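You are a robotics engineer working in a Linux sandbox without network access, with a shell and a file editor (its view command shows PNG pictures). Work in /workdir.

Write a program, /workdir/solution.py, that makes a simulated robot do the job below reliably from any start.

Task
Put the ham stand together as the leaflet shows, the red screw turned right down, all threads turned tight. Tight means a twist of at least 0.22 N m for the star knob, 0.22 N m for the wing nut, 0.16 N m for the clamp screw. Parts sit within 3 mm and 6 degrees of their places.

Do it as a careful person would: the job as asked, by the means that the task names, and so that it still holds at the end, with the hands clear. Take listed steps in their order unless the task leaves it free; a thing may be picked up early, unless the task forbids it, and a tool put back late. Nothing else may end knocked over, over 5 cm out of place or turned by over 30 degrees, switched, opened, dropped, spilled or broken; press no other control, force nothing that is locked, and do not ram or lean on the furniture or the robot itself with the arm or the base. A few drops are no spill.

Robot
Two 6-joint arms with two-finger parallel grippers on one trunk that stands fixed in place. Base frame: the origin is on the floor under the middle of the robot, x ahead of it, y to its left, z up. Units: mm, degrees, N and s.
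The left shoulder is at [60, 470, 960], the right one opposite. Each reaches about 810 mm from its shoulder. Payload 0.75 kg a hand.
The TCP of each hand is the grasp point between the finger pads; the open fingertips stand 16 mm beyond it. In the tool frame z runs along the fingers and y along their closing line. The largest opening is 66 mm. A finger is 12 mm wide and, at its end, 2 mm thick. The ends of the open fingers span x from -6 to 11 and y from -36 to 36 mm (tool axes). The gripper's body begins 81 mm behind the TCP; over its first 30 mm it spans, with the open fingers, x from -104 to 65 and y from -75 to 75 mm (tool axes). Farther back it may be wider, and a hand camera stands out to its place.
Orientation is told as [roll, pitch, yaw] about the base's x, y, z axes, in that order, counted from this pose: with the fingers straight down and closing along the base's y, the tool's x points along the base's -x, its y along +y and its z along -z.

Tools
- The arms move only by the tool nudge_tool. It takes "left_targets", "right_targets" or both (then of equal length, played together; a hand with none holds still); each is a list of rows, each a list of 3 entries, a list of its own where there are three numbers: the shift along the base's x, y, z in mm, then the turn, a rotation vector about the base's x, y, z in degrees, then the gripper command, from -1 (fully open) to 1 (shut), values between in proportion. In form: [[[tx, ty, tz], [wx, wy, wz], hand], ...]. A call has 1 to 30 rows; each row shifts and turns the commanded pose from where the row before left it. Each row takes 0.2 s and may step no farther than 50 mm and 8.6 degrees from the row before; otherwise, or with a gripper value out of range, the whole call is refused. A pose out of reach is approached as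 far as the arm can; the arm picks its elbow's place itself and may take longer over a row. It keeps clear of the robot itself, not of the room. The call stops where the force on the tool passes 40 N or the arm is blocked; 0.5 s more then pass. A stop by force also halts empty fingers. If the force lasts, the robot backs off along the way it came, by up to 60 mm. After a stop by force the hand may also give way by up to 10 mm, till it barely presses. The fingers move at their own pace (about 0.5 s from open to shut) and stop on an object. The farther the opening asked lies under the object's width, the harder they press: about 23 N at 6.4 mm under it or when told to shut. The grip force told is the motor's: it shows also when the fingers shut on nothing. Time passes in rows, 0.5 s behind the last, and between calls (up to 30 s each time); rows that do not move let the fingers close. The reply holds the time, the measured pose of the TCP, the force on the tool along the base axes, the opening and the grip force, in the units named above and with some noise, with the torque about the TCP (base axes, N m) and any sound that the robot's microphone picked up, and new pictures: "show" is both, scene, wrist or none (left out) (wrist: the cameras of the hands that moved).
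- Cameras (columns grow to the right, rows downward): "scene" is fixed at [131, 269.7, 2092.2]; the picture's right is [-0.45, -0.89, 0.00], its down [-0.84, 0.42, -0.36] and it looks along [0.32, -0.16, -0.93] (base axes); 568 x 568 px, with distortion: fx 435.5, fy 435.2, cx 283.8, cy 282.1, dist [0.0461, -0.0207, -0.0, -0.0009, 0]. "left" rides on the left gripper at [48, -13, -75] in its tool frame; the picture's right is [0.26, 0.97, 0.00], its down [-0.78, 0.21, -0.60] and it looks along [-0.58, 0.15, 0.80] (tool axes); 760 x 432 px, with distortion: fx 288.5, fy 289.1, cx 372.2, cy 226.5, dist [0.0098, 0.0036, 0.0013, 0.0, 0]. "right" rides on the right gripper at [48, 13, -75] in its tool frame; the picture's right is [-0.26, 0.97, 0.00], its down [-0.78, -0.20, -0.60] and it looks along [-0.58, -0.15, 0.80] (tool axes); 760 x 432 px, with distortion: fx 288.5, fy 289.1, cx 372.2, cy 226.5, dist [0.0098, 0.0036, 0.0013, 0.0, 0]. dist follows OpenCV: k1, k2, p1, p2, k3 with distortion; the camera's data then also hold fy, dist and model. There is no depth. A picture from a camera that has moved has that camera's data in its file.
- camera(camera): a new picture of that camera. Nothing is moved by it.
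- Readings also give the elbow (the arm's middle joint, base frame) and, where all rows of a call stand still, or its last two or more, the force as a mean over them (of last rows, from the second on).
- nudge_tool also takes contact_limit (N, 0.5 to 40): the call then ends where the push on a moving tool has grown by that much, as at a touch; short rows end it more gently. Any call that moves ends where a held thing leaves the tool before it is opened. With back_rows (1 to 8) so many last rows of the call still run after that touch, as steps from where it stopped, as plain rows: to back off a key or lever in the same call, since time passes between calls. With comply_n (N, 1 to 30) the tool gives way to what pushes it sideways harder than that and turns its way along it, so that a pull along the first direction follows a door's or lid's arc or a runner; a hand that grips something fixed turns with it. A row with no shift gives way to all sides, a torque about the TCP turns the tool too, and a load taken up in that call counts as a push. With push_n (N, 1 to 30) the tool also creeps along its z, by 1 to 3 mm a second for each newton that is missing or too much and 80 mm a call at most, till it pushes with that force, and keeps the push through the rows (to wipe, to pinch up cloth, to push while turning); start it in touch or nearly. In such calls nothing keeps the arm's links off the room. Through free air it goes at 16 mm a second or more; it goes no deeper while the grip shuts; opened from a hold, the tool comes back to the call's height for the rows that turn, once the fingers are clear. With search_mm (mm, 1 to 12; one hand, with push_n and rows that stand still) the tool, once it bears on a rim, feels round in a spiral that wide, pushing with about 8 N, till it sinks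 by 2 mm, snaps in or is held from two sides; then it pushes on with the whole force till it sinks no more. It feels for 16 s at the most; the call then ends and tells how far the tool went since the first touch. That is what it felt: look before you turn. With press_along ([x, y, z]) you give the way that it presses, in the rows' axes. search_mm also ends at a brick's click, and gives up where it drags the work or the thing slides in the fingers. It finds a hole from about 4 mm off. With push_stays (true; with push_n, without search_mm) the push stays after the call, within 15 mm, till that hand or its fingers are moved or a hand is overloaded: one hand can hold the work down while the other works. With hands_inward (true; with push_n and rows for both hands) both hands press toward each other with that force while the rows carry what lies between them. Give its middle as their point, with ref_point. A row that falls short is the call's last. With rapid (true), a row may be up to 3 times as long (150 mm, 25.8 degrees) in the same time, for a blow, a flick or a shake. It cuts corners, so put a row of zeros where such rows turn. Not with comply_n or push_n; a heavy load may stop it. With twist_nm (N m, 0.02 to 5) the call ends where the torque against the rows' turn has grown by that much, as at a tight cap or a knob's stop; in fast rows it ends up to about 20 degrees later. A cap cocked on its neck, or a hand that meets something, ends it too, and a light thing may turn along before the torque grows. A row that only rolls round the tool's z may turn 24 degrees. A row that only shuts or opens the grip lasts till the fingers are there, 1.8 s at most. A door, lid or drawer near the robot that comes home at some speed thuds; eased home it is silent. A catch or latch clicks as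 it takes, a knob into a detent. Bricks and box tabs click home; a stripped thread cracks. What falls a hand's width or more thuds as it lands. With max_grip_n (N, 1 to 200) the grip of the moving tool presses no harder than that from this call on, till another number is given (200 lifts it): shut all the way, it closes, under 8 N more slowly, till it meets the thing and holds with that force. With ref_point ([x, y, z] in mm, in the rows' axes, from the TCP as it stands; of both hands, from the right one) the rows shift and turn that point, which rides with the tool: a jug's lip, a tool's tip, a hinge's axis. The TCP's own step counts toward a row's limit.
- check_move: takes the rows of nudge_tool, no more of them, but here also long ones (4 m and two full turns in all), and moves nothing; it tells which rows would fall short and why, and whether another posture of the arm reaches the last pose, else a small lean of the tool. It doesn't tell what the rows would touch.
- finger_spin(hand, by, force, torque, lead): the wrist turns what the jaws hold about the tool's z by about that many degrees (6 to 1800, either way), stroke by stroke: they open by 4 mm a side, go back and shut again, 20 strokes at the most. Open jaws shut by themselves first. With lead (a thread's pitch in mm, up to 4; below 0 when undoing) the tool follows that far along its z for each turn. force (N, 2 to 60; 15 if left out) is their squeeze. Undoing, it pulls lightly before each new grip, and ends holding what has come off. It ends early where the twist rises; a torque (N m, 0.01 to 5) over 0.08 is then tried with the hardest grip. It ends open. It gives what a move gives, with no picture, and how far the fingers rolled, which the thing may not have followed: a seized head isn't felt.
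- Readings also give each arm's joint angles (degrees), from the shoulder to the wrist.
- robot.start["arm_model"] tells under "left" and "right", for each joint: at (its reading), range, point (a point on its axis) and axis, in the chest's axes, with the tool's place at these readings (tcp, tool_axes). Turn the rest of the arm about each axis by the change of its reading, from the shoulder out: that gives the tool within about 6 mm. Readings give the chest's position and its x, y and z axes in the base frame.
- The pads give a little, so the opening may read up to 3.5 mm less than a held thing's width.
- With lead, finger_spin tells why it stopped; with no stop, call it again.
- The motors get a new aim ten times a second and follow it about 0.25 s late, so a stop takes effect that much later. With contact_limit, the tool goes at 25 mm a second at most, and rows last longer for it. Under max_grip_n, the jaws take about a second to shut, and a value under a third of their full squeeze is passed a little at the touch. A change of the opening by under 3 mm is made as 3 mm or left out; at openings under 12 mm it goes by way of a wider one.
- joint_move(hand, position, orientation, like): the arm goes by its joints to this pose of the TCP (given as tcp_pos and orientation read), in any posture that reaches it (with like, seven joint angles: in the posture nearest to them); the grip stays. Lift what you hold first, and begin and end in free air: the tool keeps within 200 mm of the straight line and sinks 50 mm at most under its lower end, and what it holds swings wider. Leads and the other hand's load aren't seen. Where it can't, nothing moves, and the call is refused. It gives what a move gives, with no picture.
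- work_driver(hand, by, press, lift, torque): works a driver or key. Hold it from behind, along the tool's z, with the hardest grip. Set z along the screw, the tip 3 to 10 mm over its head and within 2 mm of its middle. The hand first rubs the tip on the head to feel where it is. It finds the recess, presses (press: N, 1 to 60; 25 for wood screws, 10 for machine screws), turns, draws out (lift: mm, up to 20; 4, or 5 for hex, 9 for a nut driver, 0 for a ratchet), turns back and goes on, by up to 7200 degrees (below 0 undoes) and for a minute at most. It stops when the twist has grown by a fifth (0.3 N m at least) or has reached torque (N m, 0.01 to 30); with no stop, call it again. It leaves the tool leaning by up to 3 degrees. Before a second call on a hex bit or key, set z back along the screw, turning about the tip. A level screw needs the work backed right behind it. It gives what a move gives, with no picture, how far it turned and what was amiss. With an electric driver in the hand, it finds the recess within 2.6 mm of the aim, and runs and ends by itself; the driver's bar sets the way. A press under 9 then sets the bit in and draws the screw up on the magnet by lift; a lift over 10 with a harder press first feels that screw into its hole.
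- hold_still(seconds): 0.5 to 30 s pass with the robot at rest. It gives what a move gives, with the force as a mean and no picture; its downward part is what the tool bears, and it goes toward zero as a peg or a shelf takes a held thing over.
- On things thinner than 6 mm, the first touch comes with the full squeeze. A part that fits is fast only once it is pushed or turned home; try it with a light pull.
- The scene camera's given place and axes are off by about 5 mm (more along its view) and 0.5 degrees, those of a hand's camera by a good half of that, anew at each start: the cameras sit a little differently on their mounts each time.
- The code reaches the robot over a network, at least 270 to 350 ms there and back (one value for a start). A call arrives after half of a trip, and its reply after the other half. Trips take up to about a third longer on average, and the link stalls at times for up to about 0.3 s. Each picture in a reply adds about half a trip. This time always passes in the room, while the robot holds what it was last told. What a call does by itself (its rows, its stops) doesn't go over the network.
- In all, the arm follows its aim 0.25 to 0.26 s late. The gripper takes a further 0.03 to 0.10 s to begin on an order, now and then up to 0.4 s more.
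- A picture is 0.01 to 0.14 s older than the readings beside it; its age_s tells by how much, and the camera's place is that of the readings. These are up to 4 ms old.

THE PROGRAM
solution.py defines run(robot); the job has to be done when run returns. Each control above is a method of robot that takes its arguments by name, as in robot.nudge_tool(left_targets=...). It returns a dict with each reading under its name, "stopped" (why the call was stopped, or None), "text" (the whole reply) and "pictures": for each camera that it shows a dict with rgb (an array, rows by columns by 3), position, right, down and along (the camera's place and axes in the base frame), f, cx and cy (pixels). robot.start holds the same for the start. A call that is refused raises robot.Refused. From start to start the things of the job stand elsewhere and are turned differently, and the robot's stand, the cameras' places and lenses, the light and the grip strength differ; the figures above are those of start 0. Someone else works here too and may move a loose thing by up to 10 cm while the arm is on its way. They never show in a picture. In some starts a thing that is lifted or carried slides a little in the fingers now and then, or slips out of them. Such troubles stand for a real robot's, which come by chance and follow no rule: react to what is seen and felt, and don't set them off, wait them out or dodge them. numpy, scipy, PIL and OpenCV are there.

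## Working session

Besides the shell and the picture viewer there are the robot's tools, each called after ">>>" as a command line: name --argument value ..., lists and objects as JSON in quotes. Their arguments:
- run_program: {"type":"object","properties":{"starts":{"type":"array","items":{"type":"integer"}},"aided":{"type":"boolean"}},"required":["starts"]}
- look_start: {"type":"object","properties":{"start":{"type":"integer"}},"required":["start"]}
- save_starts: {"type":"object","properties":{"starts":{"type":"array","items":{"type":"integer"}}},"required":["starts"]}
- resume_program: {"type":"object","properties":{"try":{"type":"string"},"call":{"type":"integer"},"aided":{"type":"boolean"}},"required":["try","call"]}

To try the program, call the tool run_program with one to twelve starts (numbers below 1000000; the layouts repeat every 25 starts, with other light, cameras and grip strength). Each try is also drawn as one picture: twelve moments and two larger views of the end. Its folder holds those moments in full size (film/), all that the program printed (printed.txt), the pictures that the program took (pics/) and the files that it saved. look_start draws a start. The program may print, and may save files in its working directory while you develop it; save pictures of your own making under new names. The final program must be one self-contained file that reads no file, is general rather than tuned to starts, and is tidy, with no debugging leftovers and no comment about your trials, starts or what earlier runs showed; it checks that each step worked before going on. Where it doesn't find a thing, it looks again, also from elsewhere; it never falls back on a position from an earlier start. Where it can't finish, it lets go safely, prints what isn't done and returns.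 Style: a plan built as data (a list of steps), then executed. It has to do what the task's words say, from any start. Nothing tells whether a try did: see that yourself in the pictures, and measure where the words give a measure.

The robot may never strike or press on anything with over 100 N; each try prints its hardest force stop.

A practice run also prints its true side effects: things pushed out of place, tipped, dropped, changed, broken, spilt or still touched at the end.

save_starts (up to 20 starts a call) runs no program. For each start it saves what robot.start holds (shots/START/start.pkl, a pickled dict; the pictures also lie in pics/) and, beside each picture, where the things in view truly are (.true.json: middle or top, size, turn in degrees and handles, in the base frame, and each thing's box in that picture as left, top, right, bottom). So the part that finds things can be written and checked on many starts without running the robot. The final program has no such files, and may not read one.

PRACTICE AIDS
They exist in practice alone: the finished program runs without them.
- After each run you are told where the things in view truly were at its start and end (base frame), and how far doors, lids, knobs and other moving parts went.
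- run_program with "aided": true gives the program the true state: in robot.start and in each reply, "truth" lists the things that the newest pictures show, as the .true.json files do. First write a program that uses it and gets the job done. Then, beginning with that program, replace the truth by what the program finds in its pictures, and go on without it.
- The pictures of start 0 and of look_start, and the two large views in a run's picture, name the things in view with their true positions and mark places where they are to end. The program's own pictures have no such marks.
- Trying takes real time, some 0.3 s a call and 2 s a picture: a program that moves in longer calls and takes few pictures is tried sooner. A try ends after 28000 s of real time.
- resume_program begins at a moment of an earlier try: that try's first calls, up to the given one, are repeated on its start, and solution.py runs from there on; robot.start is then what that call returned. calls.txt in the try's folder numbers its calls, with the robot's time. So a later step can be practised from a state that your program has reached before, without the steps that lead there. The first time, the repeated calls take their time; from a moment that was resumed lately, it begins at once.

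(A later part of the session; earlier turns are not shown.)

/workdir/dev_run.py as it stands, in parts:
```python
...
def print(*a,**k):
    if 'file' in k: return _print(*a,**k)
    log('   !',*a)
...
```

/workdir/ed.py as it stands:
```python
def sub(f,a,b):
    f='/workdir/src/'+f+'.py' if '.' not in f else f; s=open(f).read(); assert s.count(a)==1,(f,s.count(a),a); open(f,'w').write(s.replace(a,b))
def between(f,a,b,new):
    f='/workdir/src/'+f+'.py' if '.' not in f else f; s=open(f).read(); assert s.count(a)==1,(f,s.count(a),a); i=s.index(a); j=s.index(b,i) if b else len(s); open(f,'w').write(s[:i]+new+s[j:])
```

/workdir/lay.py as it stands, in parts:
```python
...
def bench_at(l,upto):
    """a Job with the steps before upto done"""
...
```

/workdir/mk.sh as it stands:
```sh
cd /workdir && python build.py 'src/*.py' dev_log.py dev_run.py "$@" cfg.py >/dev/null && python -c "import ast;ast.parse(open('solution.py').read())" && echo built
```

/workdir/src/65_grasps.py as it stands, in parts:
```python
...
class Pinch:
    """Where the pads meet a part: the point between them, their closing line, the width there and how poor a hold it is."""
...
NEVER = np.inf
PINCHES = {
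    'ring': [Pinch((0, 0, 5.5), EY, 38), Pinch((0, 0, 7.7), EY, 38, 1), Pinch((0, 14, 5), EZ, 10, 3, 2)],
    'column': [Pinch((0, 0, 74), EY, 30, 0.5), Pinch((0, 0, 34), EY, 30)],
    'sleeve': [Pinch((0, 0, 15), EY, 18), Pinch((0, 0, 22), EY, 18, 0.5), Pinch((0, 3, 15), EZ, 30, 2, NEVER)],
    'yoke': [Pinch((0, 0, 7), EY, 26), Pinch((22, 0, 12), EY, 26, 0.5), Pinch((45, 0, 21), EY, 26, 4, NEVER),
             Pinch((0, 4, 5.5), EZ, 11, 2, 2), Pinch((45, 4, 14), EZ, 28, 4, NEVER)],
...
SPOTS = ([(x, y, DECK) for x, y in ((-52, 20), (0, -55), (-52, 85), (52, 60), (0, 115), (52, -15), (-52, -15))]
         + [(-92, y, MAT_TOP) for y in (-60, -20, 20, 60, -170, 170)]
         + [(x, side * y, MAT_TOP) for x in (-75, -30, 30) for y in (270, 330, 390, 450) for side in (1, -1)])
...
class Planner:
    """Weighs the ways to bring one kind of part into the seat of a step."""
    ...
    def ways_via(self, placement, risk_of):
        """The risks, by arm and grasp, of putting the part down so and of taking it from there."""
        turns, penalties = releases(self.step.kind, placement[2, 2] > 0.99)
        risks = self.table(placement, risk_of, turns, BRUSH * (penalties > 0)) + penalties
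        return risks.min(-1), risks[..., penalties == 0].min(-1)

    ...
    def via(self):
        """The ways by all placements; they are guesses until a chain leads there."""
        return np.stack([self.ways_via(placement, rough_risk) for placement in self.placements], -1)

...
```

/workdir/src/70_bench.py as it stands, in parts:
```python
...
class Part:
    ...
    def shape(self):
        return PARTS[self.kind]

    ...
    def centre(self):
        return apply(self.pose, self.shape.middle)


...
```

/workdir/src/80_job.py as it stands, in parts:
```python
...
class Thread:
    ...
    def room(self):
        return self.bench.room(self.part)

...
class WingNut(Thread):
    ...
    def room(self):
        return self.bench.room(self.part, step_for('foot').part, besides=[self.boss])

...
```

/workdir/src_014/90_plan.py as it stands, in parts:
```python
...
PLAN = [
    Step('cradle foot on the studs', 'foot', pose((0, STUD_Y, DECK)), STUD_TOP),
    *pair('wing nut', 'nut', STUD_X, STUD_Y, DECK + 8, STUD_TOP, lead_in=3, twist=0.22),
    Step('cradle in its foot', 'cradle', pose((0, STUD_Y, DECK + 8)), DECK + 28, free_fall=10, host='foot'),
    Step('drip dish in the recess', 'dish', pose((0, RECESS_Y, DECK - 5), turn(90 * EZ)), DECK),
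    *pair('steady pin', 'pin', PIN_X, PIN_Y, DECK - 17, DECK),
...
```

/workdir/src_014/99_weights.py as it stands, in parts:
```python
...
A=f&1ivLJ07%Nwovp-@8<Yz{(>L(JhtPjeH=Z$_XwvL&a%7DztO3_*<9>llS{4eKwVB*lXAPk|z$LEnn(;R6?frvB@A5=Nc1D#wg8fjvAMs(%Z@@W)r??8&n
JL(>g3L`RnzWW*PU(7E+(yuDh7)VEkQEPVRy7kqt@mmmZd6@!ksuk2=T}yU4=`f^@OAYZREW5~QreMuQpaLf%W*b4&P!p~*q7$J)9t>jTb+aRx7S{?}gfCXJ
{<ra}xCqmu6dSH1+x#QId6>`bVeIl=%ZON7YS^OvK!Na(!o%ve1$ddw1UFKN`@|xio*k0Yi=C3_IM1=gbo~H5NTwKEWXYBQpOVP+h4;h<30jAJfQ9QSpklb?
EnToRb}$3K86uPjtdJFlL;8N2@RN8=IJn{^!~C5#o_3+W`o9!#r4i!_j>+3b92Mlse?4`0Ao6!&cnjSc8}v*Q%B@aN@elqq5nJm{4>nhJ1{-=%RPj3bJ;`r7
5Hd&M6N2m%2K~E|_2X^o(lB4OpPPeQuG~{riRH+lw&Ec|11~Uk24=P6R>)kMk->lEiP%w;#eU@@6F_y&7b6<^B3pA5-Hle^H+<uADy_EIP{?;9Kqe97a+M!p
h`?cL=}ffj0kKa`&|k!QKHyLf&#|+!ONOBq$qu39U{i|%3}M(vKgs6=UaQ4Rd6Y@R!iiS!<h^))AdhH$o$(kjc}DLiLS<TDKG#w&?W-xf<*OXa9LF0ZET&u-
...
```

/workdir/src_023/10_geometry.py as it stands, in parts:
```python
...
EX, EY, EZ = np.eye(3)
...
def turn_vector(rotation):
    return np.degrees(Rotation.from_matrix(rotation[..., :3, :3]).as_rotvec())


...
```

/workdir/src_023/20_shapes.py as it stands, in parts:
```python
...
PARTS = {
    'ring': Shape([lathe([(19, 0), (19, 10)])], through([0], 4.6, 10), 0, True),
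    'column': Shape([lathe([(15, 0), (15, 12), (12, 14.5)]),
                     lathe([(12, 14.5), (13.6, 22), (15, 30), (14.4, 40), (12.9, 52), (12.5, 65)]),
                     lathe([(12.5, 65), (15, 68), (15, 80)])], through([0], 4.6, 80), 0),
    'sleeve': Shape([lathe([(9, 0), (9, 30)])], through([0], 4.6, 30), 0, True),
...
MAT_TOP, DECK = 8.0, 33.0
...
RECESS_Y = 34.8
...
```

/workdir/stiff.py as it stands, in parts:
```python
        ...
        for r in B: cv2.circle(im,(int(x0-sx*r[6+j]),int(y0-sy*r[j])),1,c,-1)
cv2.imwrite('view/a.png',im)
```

```bash
cd /workdir; cat tplan.py; cat src/65_grasps.py
```

```text
from dev import *
only=sys.argv[2].split(',') if len(sys.argv)>2 else list(PARTS)
def att(T): 
    return 'U' if T[2,2]>.97 else 'D' if T[2,2]<-.97 else 'S'
for run in [r for r in RUNS if r[-2:] in sys.argv[1].split(',') or sys.argv[1]=='all']:
    D,arms,V=loadal(run); del V; P=pickle.load(open(f'runs/{run}/parts1.pkl','rb')); TL=pickle.load(open(f'runs/{run}/leaf2.pkl','rb')); TL=pose(TL[:3,3]*(1,1,0),turn([0,0,turn_vector(TL)[2]]))
    if run.endswith('38'): P.remove([p for p in P if p['kind']=='yoke'][0])
    for p in P: p['done']=False
    out=[]; t=time.time(); R=lambda W:Room([apply(TL,LEAFLET_STAND)]+POSTS.pieces+[apply(o['pose'],x) for o in P if o is not W for x in PARTS[o['kind']].pieces])
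    for st in PLAN:
        C=[p for p in P if p['kind']==st.kind and not p['done']]
        if not C: continue
        p=C[0]
        if st.kind in only:
            room=R(p); pl=Planner(list(arms.values()),room,st,st.seat); T=p['pose']; chain=''; first=None
            for n in range(6):
                k=pl.pick(T); first=first or k.cost
                if not np.isfinite(k.cost): chain+=' NOPICK(%.0f)'%pl.table(T,pick_risk,pl.twins).min(); break
                skew=norm(turn_vector(pl.twins@k.grasp.hold@inverse(inverse(squared(st.kind,T))@k.tool)),axis=1).min()
                d=pl.drop(k.arm,k.grasp.hold,k.grasp.pinch,True); chain+=' %s%d%s'%(k.arm.side[0],[i for i,x in enumerate(PINCHES[st.kind]) if x is k.grasp.pinch][0],'~%.0f'%skew if skew>9 else 'n' if k.opening<k.grasp.pinch.opening else '')
                if not np.isfinite(d.cost): chain+=' NODROP'; break
                if d.is_seat: break
                T=d.rest; chain+='>%s%s(%d,%d)'%(att(T),'t%.0f'%angle(d.pose[2,:3],T[2,:3])*bool(angle(d.pose[2,:3],T[2,:3])>5 and st.kind in TIPPING)+'!'*int(d.cost>HAPHAZARD),*apply(T,PARTS[st.kind].middle)[:2])
            if first>(11 if len(only)<4 else 22 if st.kind in('nut','screw') else 12): out.append(f"{st.kind}{'^%d'%p['truth']['tilt'] if p['truth']['tilt'] else ''}:{first:.0f}{chain};")
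        p['pose']=st.home; p['done']=True
    print(run[-2:],D['W'][:2].astype(int),' '.join(out),'%.0fs'%(time.time()-t),flush=True)


# ---------------------------------------------------------------------------------------------
# Grasps, and chains of them that bring a part from where it lies to its seat.
# ---------------------------------------------------------------------------------------------
@dataclass
class Pinch:
    """Where the pads meet a part: the point between them, their closing line, the width there and how poor a hold it is."""
    point: tuple
    line: tuple
    width: float
    penalty: float = 0.0
    off_seat: float = 0.0   # how much poorer it is for putting the part in
    gap: float = 13.0       # how much wider than the part the jaws are opened

    @property
    def opening(self):
        return min(self.width + self.gap, WIDEST)


NEVER = np.inf
PINCHES = {
    'ring': [Pinch((0, 0, 5.5), EY, 38), Pinch((0, 0, 7.7), EY, 38, 1), Pinch((0, 14, 5), EZ, 10, 3, 2)],
    'column': [Pinch((0, 0, 74), EY, 30, 0.5), Pinch((0, 0, 34), EY, 30)],
    'sleeve': [Pinch((0, 0, 15), EY, 18), Pinch((0, 0, 22), EY, 18, 0.5), Pinch((0, 3, 15), EZ, 30, 2, NEVER)],
    'yoke': [Pinch((0, 0, 7), EY, 26), Pinch((22, 0, 12), EY, 26, 0.5), Pinch((45, 0, 21), EY, 26, 4, NEVER),
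             Pinch((0, 4, 5.5), EZ, 11, 2, 2), Pinch((45, 4, 14), EZ, 28, 4, NEVER)],
    'bar': [Pinch((0, 0, 6), EY, 26), Pinch((0, 0, 8.5), EY, 26, 0.5), Pinch((20, 0, 7), EY, 26, 1.5, 1),
            Pinch((45, 0, 7), EY, 26, 5, NEVER), Pinch((0, 6, 6), EZ, 12, 2, 2)],
    'knob': [Pinch((0, 0, 21.5), EY, 29), Pinch((0, 0, 21.5), EX, 34, 1.5), Pinch((0, 0, 6), EY, 18, 2, NEVER)],
    'screw': [Pinch((0, 0, 38), EY, 25.5), Pinch((0, 0, 38), EX, 30, 1), Pinch((0, 0, 12), EY, 7.8, 3, NEVER)],
    'foot': [Pinch((0, 0, 20), EY, 24), Pinch((0, 0, 20), EX, 24), Pinch((0, 0, 5), EY, 44, 1),
             Pinch((24, 12, 4), EZ, 8, 4, NEVER)],
    'nut': [Pinch((0, 0, 6.5), EY, 16), Pinch((0, 5, 5), EZ, 10, 1, NEVER, gap=9)],
    'cradle': [Pinch((0, 0, 31), EY, 38), Pinch((0, 0, 17), EX, 12, 2, NEVER), Pinch((0, 0, 10), EY, 12, 3, NEVER),
               Pinch((36, 11, 47), (-0.45, 0, 0.89), 5, 3, 2)],
    'dish': [Pinch((0, 0, 13), EY, 56), Pinch((22, 0, 13), EY, 56, 1), Pinch((54, 0, 13), EX, 2, 3)],
    'pin': [Pinch((0, 0, 46), EY, 12), Pinch((0, 0, 36), EY, 12)],
}
# How a part may be put down; all others upright.
RESTS = {'column': [UP, SIDE], 'yoke': [UP, SIDE], 'knob': [UP, SIDE], 'screw': [SIDE], 'cradle': [UP, SIDE], 'pin': [SIDE]}
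# Parts that fall upright when they are let go tipped on an edge: the ways in which that edge may lie, and how far out.
TIPPING = {'nut': ((-30, 0, 30), 8), 'yoke': ((0,), 13), 'bar': ((0,), 13), 'foot': ((0,), 22)}
BRUSH = 5.0             # so much of the jaws' opening may then brush the ground
PAD_MIDDLE, FINGERTIP = 2.5, 16.0
REGRASP = 7.0           # what it costs to put a part down and take it anew
HAPHAZARD = 60.0        # the same if it is not known how it will come to lie
SPOTS = ([(x, y, DECK) for x, y in ((-52, 20), (0, -55), (-52, 85), (52, 60), (0, 115), (52, -15), (-52, -15))]
         + [(-92, y, MAT_TOP) for y in (-60, -20, 20, 60, -170, 170)]
         + [(x, side * y, MAT_TOP) for x in (-75, -30, 30) for y in (270, 330, 390, 450) for side in (1, -1)])
SKEWS = [14 * np.array(steps) for steps in itertools.product(range(-2, 3), repeat=3) if norm(steps) <= 2]
ROUGH_SKIN = np.vstack([skin(HAND_BODY, 22.0), skin(fingers(40), 18.0)])
HOVER = 22.0            # how far over a seat's entry a part is brought first


@dataclass
class Grasp:
    pinch: Pinch
    hold: np.ndarray    # the tool in the part's frame
    penalty: float


@cache
def grasps(kind):
    """The ways to close the fingers on a part without touching it elsewhere."""
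    shape, found, body, jaws = PARTS[kind], [], Shape(HAND_BODY), cache(lambda opening: Shape(fingers(opening)))
    for pinch, side, pitch, (depth, penalty) in itertools.product(
            PINCHES[kind], (1, -1), np.arange(0, 360, 7.5), ((3.5, 1.2), (6.5, 0.3), (10, 0))):
        line = side * unit(np.array(pinch.line, float))
        if side < 0 and pinch.point[:2] == (0, 0) and line[2] == 0:
            continue
        along = turn(line * pitch) @ unit(np.cross(line, EY if abs(line[1]) < 0.9 else EX))
        axes = np.c_[np.cross(line, along), line, along]
        hold = pose(pinch.point - axes @ (PAD_MIDDLE, 0, FINGERTIP - depth), axes)
        part = apply(inverse(hold), shape.skin)
        touching = [(jaws(pinch.width + 2.5).distance(part), 0), (body.distance(part), 5)]
        coming = [(jaws(pinch.opening).distance(part + back * EZ), 1) for back in (10, 25)]
        if all(distance.min() > least for distance, least in touching + coming):
            found.append(Grasp(pinch, hold, pinch.penalty + penalty))
    return found


@cache
def twins(kind):
    """The motions that bring a part onto itself."""
    shape = PARTS[kind]
    turns = [spun(EZ, yaw) for yaw in np.arange(0, 360, 360 / (shape.symmetry or 24))]
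    return np.array(turns + [about(shape.middle, 180 * EX) @ other for other in turns if shape.flips])


@cache
def releases(kind, upright):
    """The poses in which a part can be let go, from the one in which it is to rest, and their penalties."""
    sides, edge = TIPPING[kind] if upright and kind in TIPPING else ((), 0)
    tips = [(np.eye(4), 0)] + [(pose(EZ) @ spun(EZ, side + half) @ about(-edge * EY, tilt * EX) @ spun(EZ, -side - half), penalty)
                               for side in sides for half in (0, 180) for tilt, penalty in ((26, 1), (32, 1.5), (38, 3.5))]
    return np.vstack([tip @ twins(kind) for tip, _ in tips]), np.repeat([penalty for _, penalty in tips], len(twins(kind)))


def resting(kind, rotation):
    """A part's pose when it is turned so and touches the ground with its middle over the origin."""
    shape = PARTS[kind]
    return pose(-rotation @ shape.middle * (1, 1, 0) - (shape.corners @ rotation[2]).min() * EZ, rotation)


def nearest_twin(kind, placement, like):
    """Of the poses that fill the same space, the one that is turned least from another."""
    poses = placement @ twins(kind)
    best = poses[np.sum(poses[:, :3, :3] * like[:3, :3], axis=(1, 2)).argmax()]
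    return best if PARTS[kind].symmetry else best @ spun(EZ, heading(like[:3, 0] @ best[:3, :3]))


def displacement(kind, first, second):
    """How far any point of a part moves from one pose to another."""
    return norm(apply(first, PARTS[kind].corners) - apply(nearest_twin(kind, second, first), PARTS[kind].corners), axis=1).max()


def squared(kind, placement):
    """A round part's pose, turned about its own axis so that its y lies level."""
    if PARTS[kind].symmetry or abs(placement[2, 2]) > 0.9995:
        return placement
    return placement @ spun(EZ, np.degrees(np.arctan2(placement[2, 1], placement[2, 0])))


def pick_risk(room, arm, tools, opening):
    return room.risk_along(arm, [tools, backed(tools, 15), backed(tools, 40), shifted(tools, 30 * EZ)], opening)


def seat_risk(room, arm, tools, opening, depth, free_fall):
    """For tools that hold a part where it is to rest: the risk of bringing it there, and how far above they let go."""
    falls = [fall for fall in (0, 3, 6, 10, 16, 25, 35, 50, 65) if fall <= free_fall]
    above = np.arange(depth + HOVER, falls[-1], -25)
    risk, best = room.risk_along(arm, [shifted(tools, up * EZ) for up in above], opening), np.full(len(tools), np.inf)
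    heights = np.zeros(len(tools))
    for fall in reversed(falls):
        some, there = np.isfinite(risk), shifted(tools, fall * EZ)
        risk[some] = np.maximum(risk[some], room.risk(arm, there[some], opening))
        total = risk + 0.5 * fall ** 0.5
        better = total < best
        total[better] += room.risk(arm, backed(there[better], 35), opening) / 2
        better = total < best
        best[better], heights[better] = total[better], fall
    return best, heights


def rough_risk(room, arm, tools, opening):
    """A quick guess at pick_risk for open ground."""
    risk = np.maximum(strain(arm.solve(tools)), strain(arm.solve(shifted(tools, 30 * EZ))))
    for relief, points, least, weight, fade in ((ground(), np.vstack(fingers(opening)), 0.9, 3, 1.5),
                                                (room.whole, np.vstack(HAND_BODY), 6, 15, 4),
                                                (room.things, ROUGH_SKIN, 9, 25, 4)):
        some = np.isfinite(risk)
        clearance = relief.clearance(tools[some], points)
        risk[some] += np.where(clearance > least, weight * np.exp(-abs(clearance) / fade), np.inf)
    return risk


@dataclass
class Pick:
    cost: float
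    arm: Arm
    grasp: Grasp
    tool: np.ndarray
    opening: float
    pose: np.ndarray        # the part's, as the twin that the grasp is meant for


@dataclass
class Drop:
    cost: float
    pose: np.ndarray        # where the part touches down
    fall: float             # how far above that it is let go
    rest: np.ndarray        # where it comes to rest
    is_seat: bool = False


class Planner:
    """Weighs the ways to bring one kind of part into the seat of a step."""

    def __init__(self, arms, room, step, seat):
        self.arms, self.room, self.step, self.seat = arms, room, step, seat
        self.grasps, self.twins, self.checked = grasps(step.kind), twins(step.kind), set()
        self.penalty = np.array([grasp.penalty for grasp in self.grasps])
        self.turns = np.array([spun(EZ, yaw) for yaw in range(0, 360, 15)]) if step.twist else self.twins
        self.seating = self.table(seat, lambda *how: seat_risk(*how, step.depth, step.free_fall)[0], self.turns).min(-1)
        self.seating += [grasp.pinch.off_seat for grasp in self.grasps]

    def table(self, placement, risk_of, turns, narrower=0):
        """Risks by arm, grasp and turn of a part that lies so."""
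        tools = squared(self.step.kind, placement) @ turns @ np.array([[grasp.hold] for grasp in self.grasps])
        openings = np.array([[grasp.pinch.opening] for grasp in self.grasps]) - narrower
        risks = np.full((len(self.arms), *tools.shape[:2]), np.inf)
        for (k, arm), opening in itertools.product(enumerate(self.arms), np.unique(openings)):
            some = (tools[..., 2, 2] < 0.05) & (openings == opening)
            if some.any():
                risks[k][some] = risk_of(self.room, arm, tools[some], opening)
        return risks

    @cached_property
    def spots(self):
        """Free places on flat ground, well apart."""
        radius, found = PARTS[self.step.kind].radius, []
        for spot in np.array(SPOTS, float):
            flat = np.ptp(ground().height(spot + lathe([(0.55 * radius, 0)]))) < 1
            if flat and self.are_free(shifted(self.rests, spot)).mean() > 0.3 and all(norm(spot - other) > 70 for other in found):
                found.append(spot)
        return found

    @cached_property
    def rests(self):
        kind = self.step.kind
        return np.array([resting(kind, rotation) for rotation in attitudes(kind, RESTS.get(kind, [UP]), 20)])

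    def are_free(self, poses):
        points = PARTS[self.step.kind].skin
        return (self.room.things.clearance(poses, points) > 10) & (ground().clearance(poses, points) > -1)

    @cached_property
    def placements(self):
        """Poses in which the part can rest on free, flat ground."""
        return [placement for spot in self.spots for placement in shifted(self.rests, spot)[self.are_free(shifted(self.rests, spot))]]

    def ways_via(self, placement, risk_of):
        """The risks, by arm and grasp, of putting the part down so and of taking it from there."""
        turns, penalties = releases(self.step.kind, placement[2, 2] > 0.99)
        risks = self.table(placement, risk_of, turns, BRUSH * (penalties > 0)) + penalties
        return risks.min(-1), risks[..., penalties == 0].min(-1)

    @cached_property
    def via(self):
        """The ways by all placements; they are guesses until a chain leads there."""
        return np.stack([self.ways_via(placement, rough_risk) for placement in self.placements], -1)

    def onward(self, entry):
        """What it costs to go on from each placement; entry() tells what it costs to get there."""
        while True:
            (putting, taking), held = self.via, self.seating
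            for _ in range(4):
                going = (taking + (self.penalty + held)[..., None]).reshape(-1, len(self.placements))
                lying = REGRASP + going.min(0)
                held = np.minimum(self.seating, (putting + lying).min(-1))
            chain = [np.argmin(entry() + lying)]
            for _ in range(3):
                grip = np.unravel_index(going[:, chain[-1]].argmin(), held.shape)
                if held[grip] < self.seating[grip]:
                    chain.append(np.argmin(putting[grip] + lying))
            if self.checked.issuperset(chain):
                return lying
            for k in set(chain) - self.checked:
                self.via[..., k] = self.ways_via(self.placements[k], pick_risk)
                self.checked.add(k)

    def square_pick(self, placement, risk_of, narrower, extra):
        picking = self.table(placement, risk_of, self.twins, narrower) + self.penalty[:, None] + extra
        costs = picking + np.minimum(self.seating[..., None], HAPHAZARD)
        if costs.min() > picking.min() + self.seating.min() + REGRASP and self.placements:
            lying = self.onward(lambda: (picking.min(-1)[..., None] + self.via[0]).min((0, 1)))
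            costs = np.minimum(costs, picking + (self.via[0] + lying).min(-1)[..., None])
        arm, k, twin = np.unravel_index(costs.argmin(), costs.shape)
        grasp, taken = self.grasps[k], squared(self.step.kind, placement) @ self.twins[twin]
        return Pick(costs.min(), self.arms[arm], grasp, taken @ grasp.hold, grasp.pinch.opening - narrower, taken)

    def pick(self, placement):
        """How best to take a part that lies so: squarely, else with barely open jaws, else askew for them to square it."""
        shape, best = PARTS[self.step.kind], self.square_pick(placement, pick_risk, 0, 0)

        def skew_risk(room, arm, tools, opening):
            risk, jaws = pick_risk(room, arm, tools, opening), Shape(fingers(opening))
            for k in np.nonzero(np.isfinite(risk))[0]:
                part = apply(inverse(tools[k]) @ placement, shape.skin)
                risk[k] += 0 if min(jaws.distance(part + back * EZ).min() for back in (0, 12)) > 1.5 else np.inf
            return risk

        for skew in sorted(SKEWS, key=norm):
            narrower, extra = (0, 4 + norm(skew) / 3) if skew.any() else (6, 3)
            if best.cost > self.seating.min() + REGRASP * (1 + skew.any()) + extra:
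                skewed = about(apply(placement, shape.bulk), placement[:3, :3] @ skew) @ placement
                other = self.square_pick(skewed, skew_risk, narrower, extra)
                if other.cost < best.cost:
                    best, other.pose = other, placement @ inverse(skewed) @ other.pose
        return best

    def drop(self, arm, hold, pinch, may_seat):
        """Where best to bring a part that is held so: into its seat, or to a place where it can be taken anew."""
        kind, poses = self.step.kind, self.seat @ self.turns
        risk, falls = seat_risk(self.room.lenient(), arm, poses @ hold, pinch.opening, self.step.depth, self.step.free_fall)
        k = risk.argmin()
        best = Drop(risk[k] + pinch.off_seat if may_seat else np.inf, poses[k], falls[k], poses[k], True)
        if best.cost > self.seating.min() + REGRASP and self.placements:
            ways = [releases(kind, placement[2, 2] > 0.99) for placement in self.placements]
            poses = np.vstack([squared(kind, placement) @ turns for placement, (turns, _) in zip(self.placements, ways)])
            places = np.repeat(np.arange(len(ways)), [len(turns) for turns, _ in ways])
            risk, falls = np.concatenate([penalties for _, penalties in ways]).astype(float), np.zeros(len(poses))
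            for some, opening, free_fall in ((risk == 0, pinch.opening, 6), (risk > 0, pinch.opening - BRUSH, 0)):
                more, falls[some] = seat_risk(self.room, arm, poses[some] @ hold, opening, 0, free_fall)
                risk[some] += more
            risk += self.onward(lambda: np.array([risk[places == k].min() for k in range(len(ways))]))[places]
            k = risk.argmin()
            best = min(best, Drop(risk[k], poses[k], falls[k], self.placements[places[k]]), key=lambda drop: drop.cost)
        return best if best.cost < HAPHAZARD else min(best, self.dump(arm, hold, pinch), key=lambda drop: drop.cost)

    def dump(self, arm, hold, pinch):
        """A way to put the part down as it comes, as near to its seat and as little tipped as may be."""
        kind = self.step.kind
        rotations = [aim(*how) @ hold[:3, :3].T for how in itertools.product(range(0, 360, 30), range(-60, 61, 15), (0, 45, 90, -45))]
        poses = np.array([shifted(resting(kind, rotation), spot) for spot in self.spots or SPOTS for rotation in rotations])
        risk, falls = seat_risk(self.room, arm, poses @ hold, pinch.opening, 0, 16)
        tipped = np.min([angle(poses[:, 2, :3], (twin @ np.r_[up, 0])[:3]) for up in RESTS.get(kind, [UP]) for twin in self.twins], axis=0)
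        risk += HAPHAZARD + tipped / 8 + norm((poses - self.seat)[:, :3, 3], axis=1) / 60 + 30 * ~self.are_free(poses)
        k = risk.argmin()
        return Drop(risk[k], poses[k], falls[k], poses[k])
```

```bash
cd /workdir; (OPENBLAS_NUM_THREADS=1 timeout 560 python tplan.py 25,26,27,28,29,30,31,32,33,34,35,36 > tp1.txt 2>&1 &) ; OPENBLAS_NUM_THREADS=1 timeout 560 python tplan.py 37,38,39,40,41,42,43,44,45,46,47,48,49 > tp2.txt 2>&1; sleep 5; cat tp1.txt tp2.txt | cut -c1-400
```

```text
26 [473   0]  25s
25 [523   0] dish:16 r2>U(-75,-390) r2; ring:23 l1n; 16s
27 [423 100] cradle:22 r3~14; 21s
28 [473  50] cradle:24 r3~20>U(-75,-270) r0; 18s
29 [423 -50] knob^180:13 l2>S(-75,270) l1; 20s
30 [423 100] cradle^90:14 r1>S(-75,-270) r3; 23s
31 [423 100] dish:12 r0>U(0,-55) l0; 23s
32 [573  50] nut^90:inf NOPICK(inf); cradle:12 r3>U(-75,-270) r0; dish:60 r0>U!(-75,-270) r0>U!(-75,-270) r0>U!(-75,-270) r0>U!(-75,-270) r0>U!(-75,-270) r0>U!(-75,-270); 34s
33 [473   0]  16s
34 [423   0]  19s
35 [473 100] cradle:12 r0~14; dish:13 r1>U(0,-55) l0; 20s
36 [373 100] bar:26 l3~14>U(-30,330) l1; 20s
38 [523 -50] nut^80:29 r1~20>Ut32(-75,-270) r0; cradle^90:14 r1>S(-75,-390) r3; 20s
37 [473   0] knob^180:14 l2>S(-75,270) l1; 21s
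39 [423 100]  20s
40 [423 100] nut:inf NOPICK(inf); yoke:13 l2>U(-30,390) l1; knob^172:13 l2>S(-75,270) l1; 22s
41 [523 -50] cradle^90:15 r1>S(-75,-270) r3; 17s
42 [423  50] bar:21 l3n>U(-30,270) l1; 22s
43 [473   0] nut^128:26 r1~14>Ut32(-75,-390) r0; 18s
44 [373 200] yoke^90:16 l4>S(-30,330) l3; 24s
45 [423  50] nut^90:27 r1~20>Ut32(-75,-270) r0; 22s
46 [523   0]  14s
47 [523  50] dish:14 r0>U(-75,-390) r2; 15s
48 [473   0] dish:27 r1~24>U(0,-55) r0; 19s
49 [423 100]  23s
```

```bash
cd /workdir; rm -f view/*.png; cat > top.py <<'E'
from lay import *
ims=[]
for l in eval('[%s]'%sys.argv[1]):
    b=bench_at(l,1); R=b.room(); t=R.whole.top; x0,y0=R.whole.CORNER
    im=cv2.applyColorMap(np.clip(np.sqrt(np.maximum(t,0))*20,0,255).astype(np.uint8),cv2.COLORMAP_TURBO)
    im=np.ascontiguousarray(im[::-1,::-1]); P=lambda p:(int(im.shape[1]-1-(p[1]-y0)),int(im.shape[0]-1-(p[0]-x0)))
    for p in b.parts: cv2.putText(im,p.kind,P(p.centre),0,.4,(255,255,255))
    print(l,[a.base[:3,3].round() for a in b.arms],[(p.centre.round(),turn_vector(p.pose).round()) for p in b.parts if p.kind in sys.argv[2].split(',')])
    ims.append(cv2.resize(im[170:640,870:1540],None,fx=1.4,fy=1.4))
cv2.imwrite('view/a.png',np.vstack(ims))
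E
python top.py 7,15 nut,dish
```

```text
7 [array([-521.,  418.,   59.]), array([-507., -520.,   62.])] [(array([ -66., -504.,   16.]), array([ 0.,  0., 38.])), (array([ -63., -321.,   17.]), array([89., 18., 17.])), (array([ 146., -430.,    8.]), array([65., 68., 73.]))]
15 [array([-360.,  370.,   60.]), array([-360., -570.,   59.])] [(array([ -77., -509.,   16.]), array([-0.,  0.,  2.])), (array([-124., -338.,   10.]), array([ 0.,  0., 72.])), (array([-122., -426.,    8.]), array([-20., 113., 116.]))]
```

View /workdir/view/a.png

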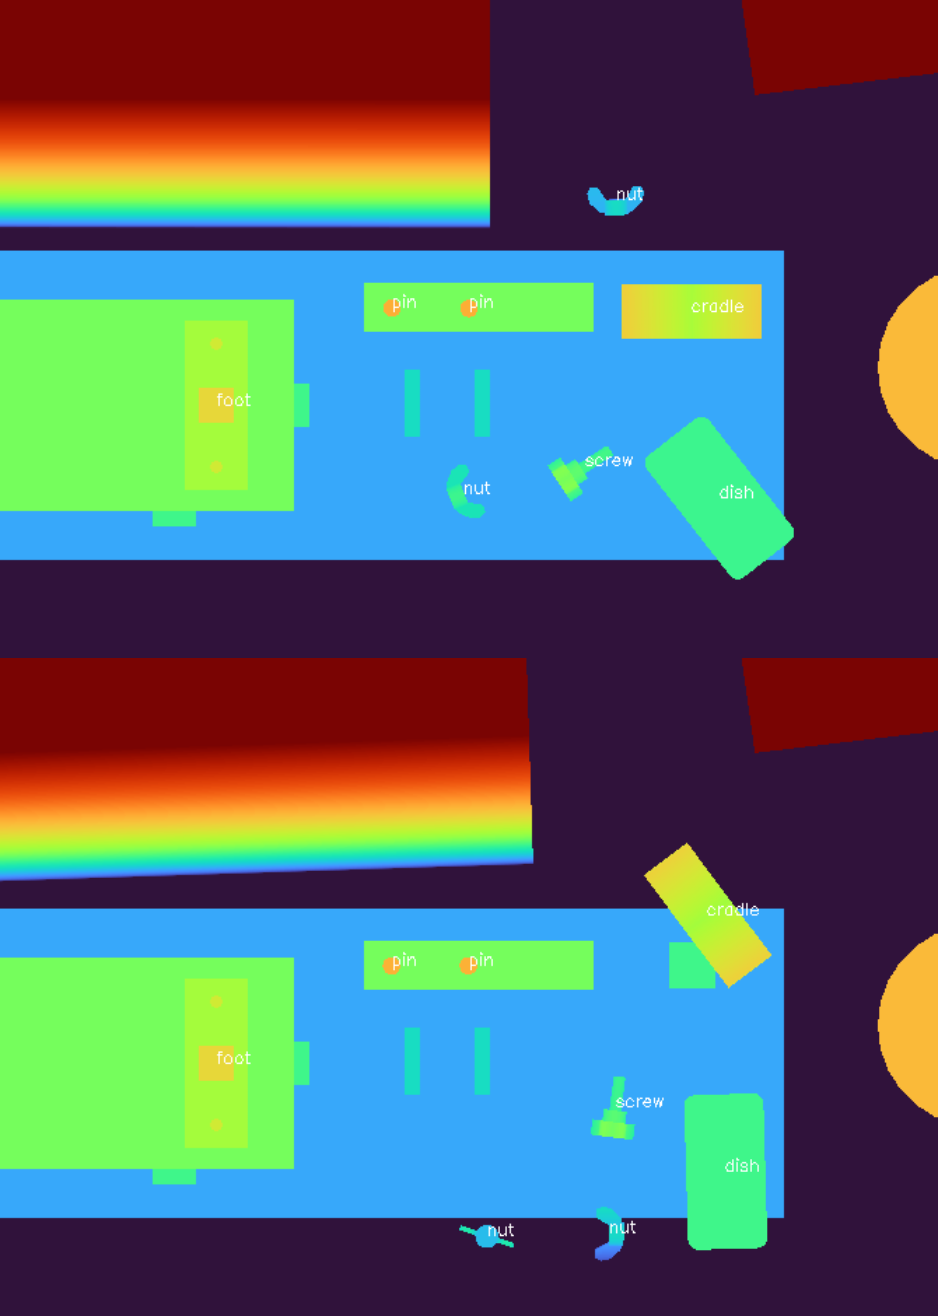

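```bash
cd /workdir; python - <<'E'
from ed import *
sub('65_grasps',"Pinch((0, 5, 5), EZ, 10, 1, NEVER, gap=9)],","Pinch((0, 5, 5), EZ, 10, 1, NEVER, gap=9), Pinch((0, 0, 15), EX, 40, 9, NEVER)],")
E
sh mk.sh; cat > t2.py <<'E'
from lay import *
np.set_printoptions(linewidth=220,suppress=True,precision=1)
l,k=map(int,sys.argv[1:3]); b=bench_at(l,k); st=PLAN[k]; p=next(p for p in b.parts if p.kind==st.kind and not p.seated); pl=Planner(b.arms,b.room(p),st,st.seat)
ids=np.array([[i for i,x in enumerate(PINCHES[st.kind]) if x is g.pinch][0] for g in pl.grasps]); by=lambda A:[[round(float(A[a][ids==i].min()),1) for i in np.unique(ids)] for a in (0,1)]
print('seating',by(pl.seating)); print('spots',pl.spots)
for j,T in enumerate(pl.placements):
    put,take=pl.ways_via(T,pick_risk)
    if abs(T[1,3])<200: print(T[:3,3],turn_vector(T).round(),'rough',by(pl.via[0][...,j]),'put',by(put),'take+seat',by(take+pl.seating))
E
OPENBLAS_NUM_THREADS=1 python t2.py 7 4;  OPENBLAS_NUM_THREADS=1 python tplan.py 32,40,38,43,45 nut
```

```text
built
seating [[inf, inf, 1.6], [inf, inf, inf]]
spots [array([  0., -55.,  33.]), array([ -75., -270.,    8.])]
[  0. -55.  33.] [0. 0. 0.] rough [[1.4, 0.6, 1.5], [0.8, 0.5, inf]] put [[1.5, 0.5, inf], [1.2, 0.3, inf]] take+seat [[inf, inf, inf], [inf, inf, inf]]
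[  0. -55.  33.] [ 0.  0. 20.] rough [[inf, inf, 0.6], [inf, inf, inf]] put [[inf, inf, 0.3], [inf, inf, inf]] take+seat [[inf, inf, 2.2], [inf, inf, inf]]
[  0. -55.  33.] [ 0.  0. 40.] rough [[inf, inf, 1.6], [inf, inf, inf]] put [[inf, inf, 0.3], [inf, inf, inf]] take+seat [[inf, inf, 2.2], [inf, inf, inf]]
[  0. -55.  33.] [  0.   0. 140.] rough [[0.7, 0.5, inf], [inf, inf, 2.2]] put [[0.4, 0.2, inf], [inf, inf, 0.9]] take+seat [[inf, inf, inf], [inf, inf, inf]]
[  0. -55.  33.] [  0.   0. 160.] rough [[0.6, 0.4, inf], [inf, inf, 2.5]] put [[0.3, 0.2, inf], [inf, inf, 2.9]] take+seat [[inf, inf, inf], [inf, inf, inf]]
38 [523 -50] nut^80:29 r1~20>Ut32(-75,-270) r0; 4s
32 [573  50] nut^90:15 r1>Ut32(-75,-270) r0; nut^90:37 r2~14>Ut32(-75,-270) r0; 5s
40 [423 100] nut:20 r2>U(-75,-270) r0; nut^90:14 r1>Ut32(-75,-270) r0; 7s
43 [473   0] nut^90:15 r1>Ut32(-75,-390) r0; nut^128:26 r1~14>Ut32(-75,-390) r0; 7s
45 [423  50] nut^90:15 r1>Ut32(-75,-270) r0; nut^90:22 r2>U(-75,-270) r0; 7s
```

```bash
cd /workdir; python - <<'E'
from ed import *
sub('65_grasps','''        """Free places on flat ground, well apart."""
        radius, found = PARTS[self.step.kind].radius, []
        for spot in np.array(SPOTS, float):''','''        """Free places on flat ground, well apart; a shallow seat can be bridged."""
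        radius, found = PARTS[self.step.kind].radius, []
        for spot in np.array(SPOTS + [(-15, RECESS_Y - 15, DECK)] * self.step.shallow, float):''')
E
sh mk.sh; OPENBLAS_NUM_THREADS=1 python t2.py 7 4;  OPENBLAS_NUM_THREADS=1 python tplan.py 32,25,31,35,47,48,38,41,46 dish
```

```text
built
seating [[inf, inf, 1.6], [inf, inf, inf]]
spots [array([  0., -55.,  33.]), array([ -75., -270.,    8.]), array([-15. ,  19.8,  33. ])]
[  0. -55.  33.] [0. 0. 0.] rough [[1.4, 0.6, 1.5], [0.8, 0.5, inf]] put [[1.5, 0.5, inf], [1.2, 0.3, inf]] take+seat [[inf, inf, inf], [inf, inf, inf]]
[  0. -55.  33.] [ 0.  0. 20.] rough [[inf, inf, 0.6], [inf, inf, inf]] put [[inf, inf, 0.3], [inf, inf, inf]] take+seat [[inf, inf, 2.2], [inf, inf, inf]]
[  0. -55.  33.] [ 0.  0. 40.] rough [[inf, inf, 1.6], [inf, inf, inf]] put [[inf, inf, 0.3], [inf, inf, inf]] take+seat [[inf, inf, 2.2], [inf, inf, inf]]
[  0. -55.  33.] [  0.   0. 140.] rough [[0.7, 0.5, inf], [inf, inf, 2.2]] put [[0.4, 0.2, inf], [inf, inf, 0.9]] take+seat [[inf, inf, inf], [inf, inf, inf]]
[  0. -55.  33.] [  0.   0. 160.] rough [[0.6, 0.4, inf], [inf, inf, 2.5]] put [[0.3, 0.2, inf], [inf, inf, 2.9]] take+seat [[inf, inf, inf], [inf, inf, inf]]
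[-15.   19.8  33. ] [0. 0. 0.] rough [[0.3, 0.3, 1.4], [inf, inf, 3.4]] put [[0.1, 0.1, 1.2], [inf, inf, inf]] take+seat [[inf, inf, inf], [inf, inf, inf]]
[-15.   19.8  33. ] [ 0.  0. 20.] rough [[0.9, 0.6, 0.3], [1.1, 0.5, inf]] put [[0.6, 0.4, 0.2], [0.7, 0.3, inf]] take+seat [[inf, inf, 5.0], [inf, inf, inf]]
[-15.   19.8  33. ] [ 0.  0. 40.] rough [[inf, inf, 0.4], [1.4, 0.9, inf]] put [[inf, inf, 0.1], [0.7, 0.7, inf]] take+seat [[inf, inf, 2.2], [inf, inf, inf]]
[-15.   19.8  33. ] [ 0.  0. 60.] rough [[inf, inf, 0.4], [2.6, 2.2, inf]] put [[inf, inf, 0.1], [1.0, 1.0, inf]] take+seat [[inf, inf, 1.7], [inf, inf, inf]]
[-15.   19.8  33. ] [ 0.  0. 80.] rough [[inf, inf, 0.5], [inf, inf, inf]] put [[inf, inf, 0.2], [inf, inf, inf]] take+seat [[inf, inf, 1.9], [inf, inf, inf]]
[-15.   19.8  33. ] [  0.   0. 100.] rough [[inf, inf, 0.4], [inf, inf, 1.0]] put [[inf, inf, 0.1], [inf, inf, 1.2]] take+seat [[inf, inf, inf], [inf, inf, inf]]
[-15.   19.8  33. ] [  0.   0. 120.] rough [[2.1, 2.7, 0.6], [inf, inf, 5.3]] put [[inf, 1.4, 0.3], [inf, inf, 2.3]] take+seat [[inf, inf, inf], [inf, inf, inf]]
[-15.   19.8  33. ] [  0.   0. 140.] rough [[0.6, 0.4, inf], [inf, inf, 0.8]] put [[0.7, 0.6, inf], [inf, inf, 0.5]] take+seat [[inf, inf, inf], [inf, inf, inf]]
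[-15.   19.8  33. ] [  0.   0. 160.] rough [[0.3, 0.3, inf], [inf, inf, 0.8]] put [[0.1, 0.1, inf], [inf, inf, 0.4]] take+seat [[inf, inf, inf], [inf, inf, inf]]
38 [523 -50]  1s
25 [523   0] dish:16 r2>U(-75,-390) r2; 0s
31 [423 100]  0s
32 [573  50] dish:15 r0>U(-15,19) l2; 0s
35 [473 100]  0s
41 [523 -50]  0s
46 [523   0]  0s
47 [523  50] dish:14 r0>U(-15,19) l2; 0s
48 [473   0] dish:27 r1~24>U(-15,19) r0; 1s
```

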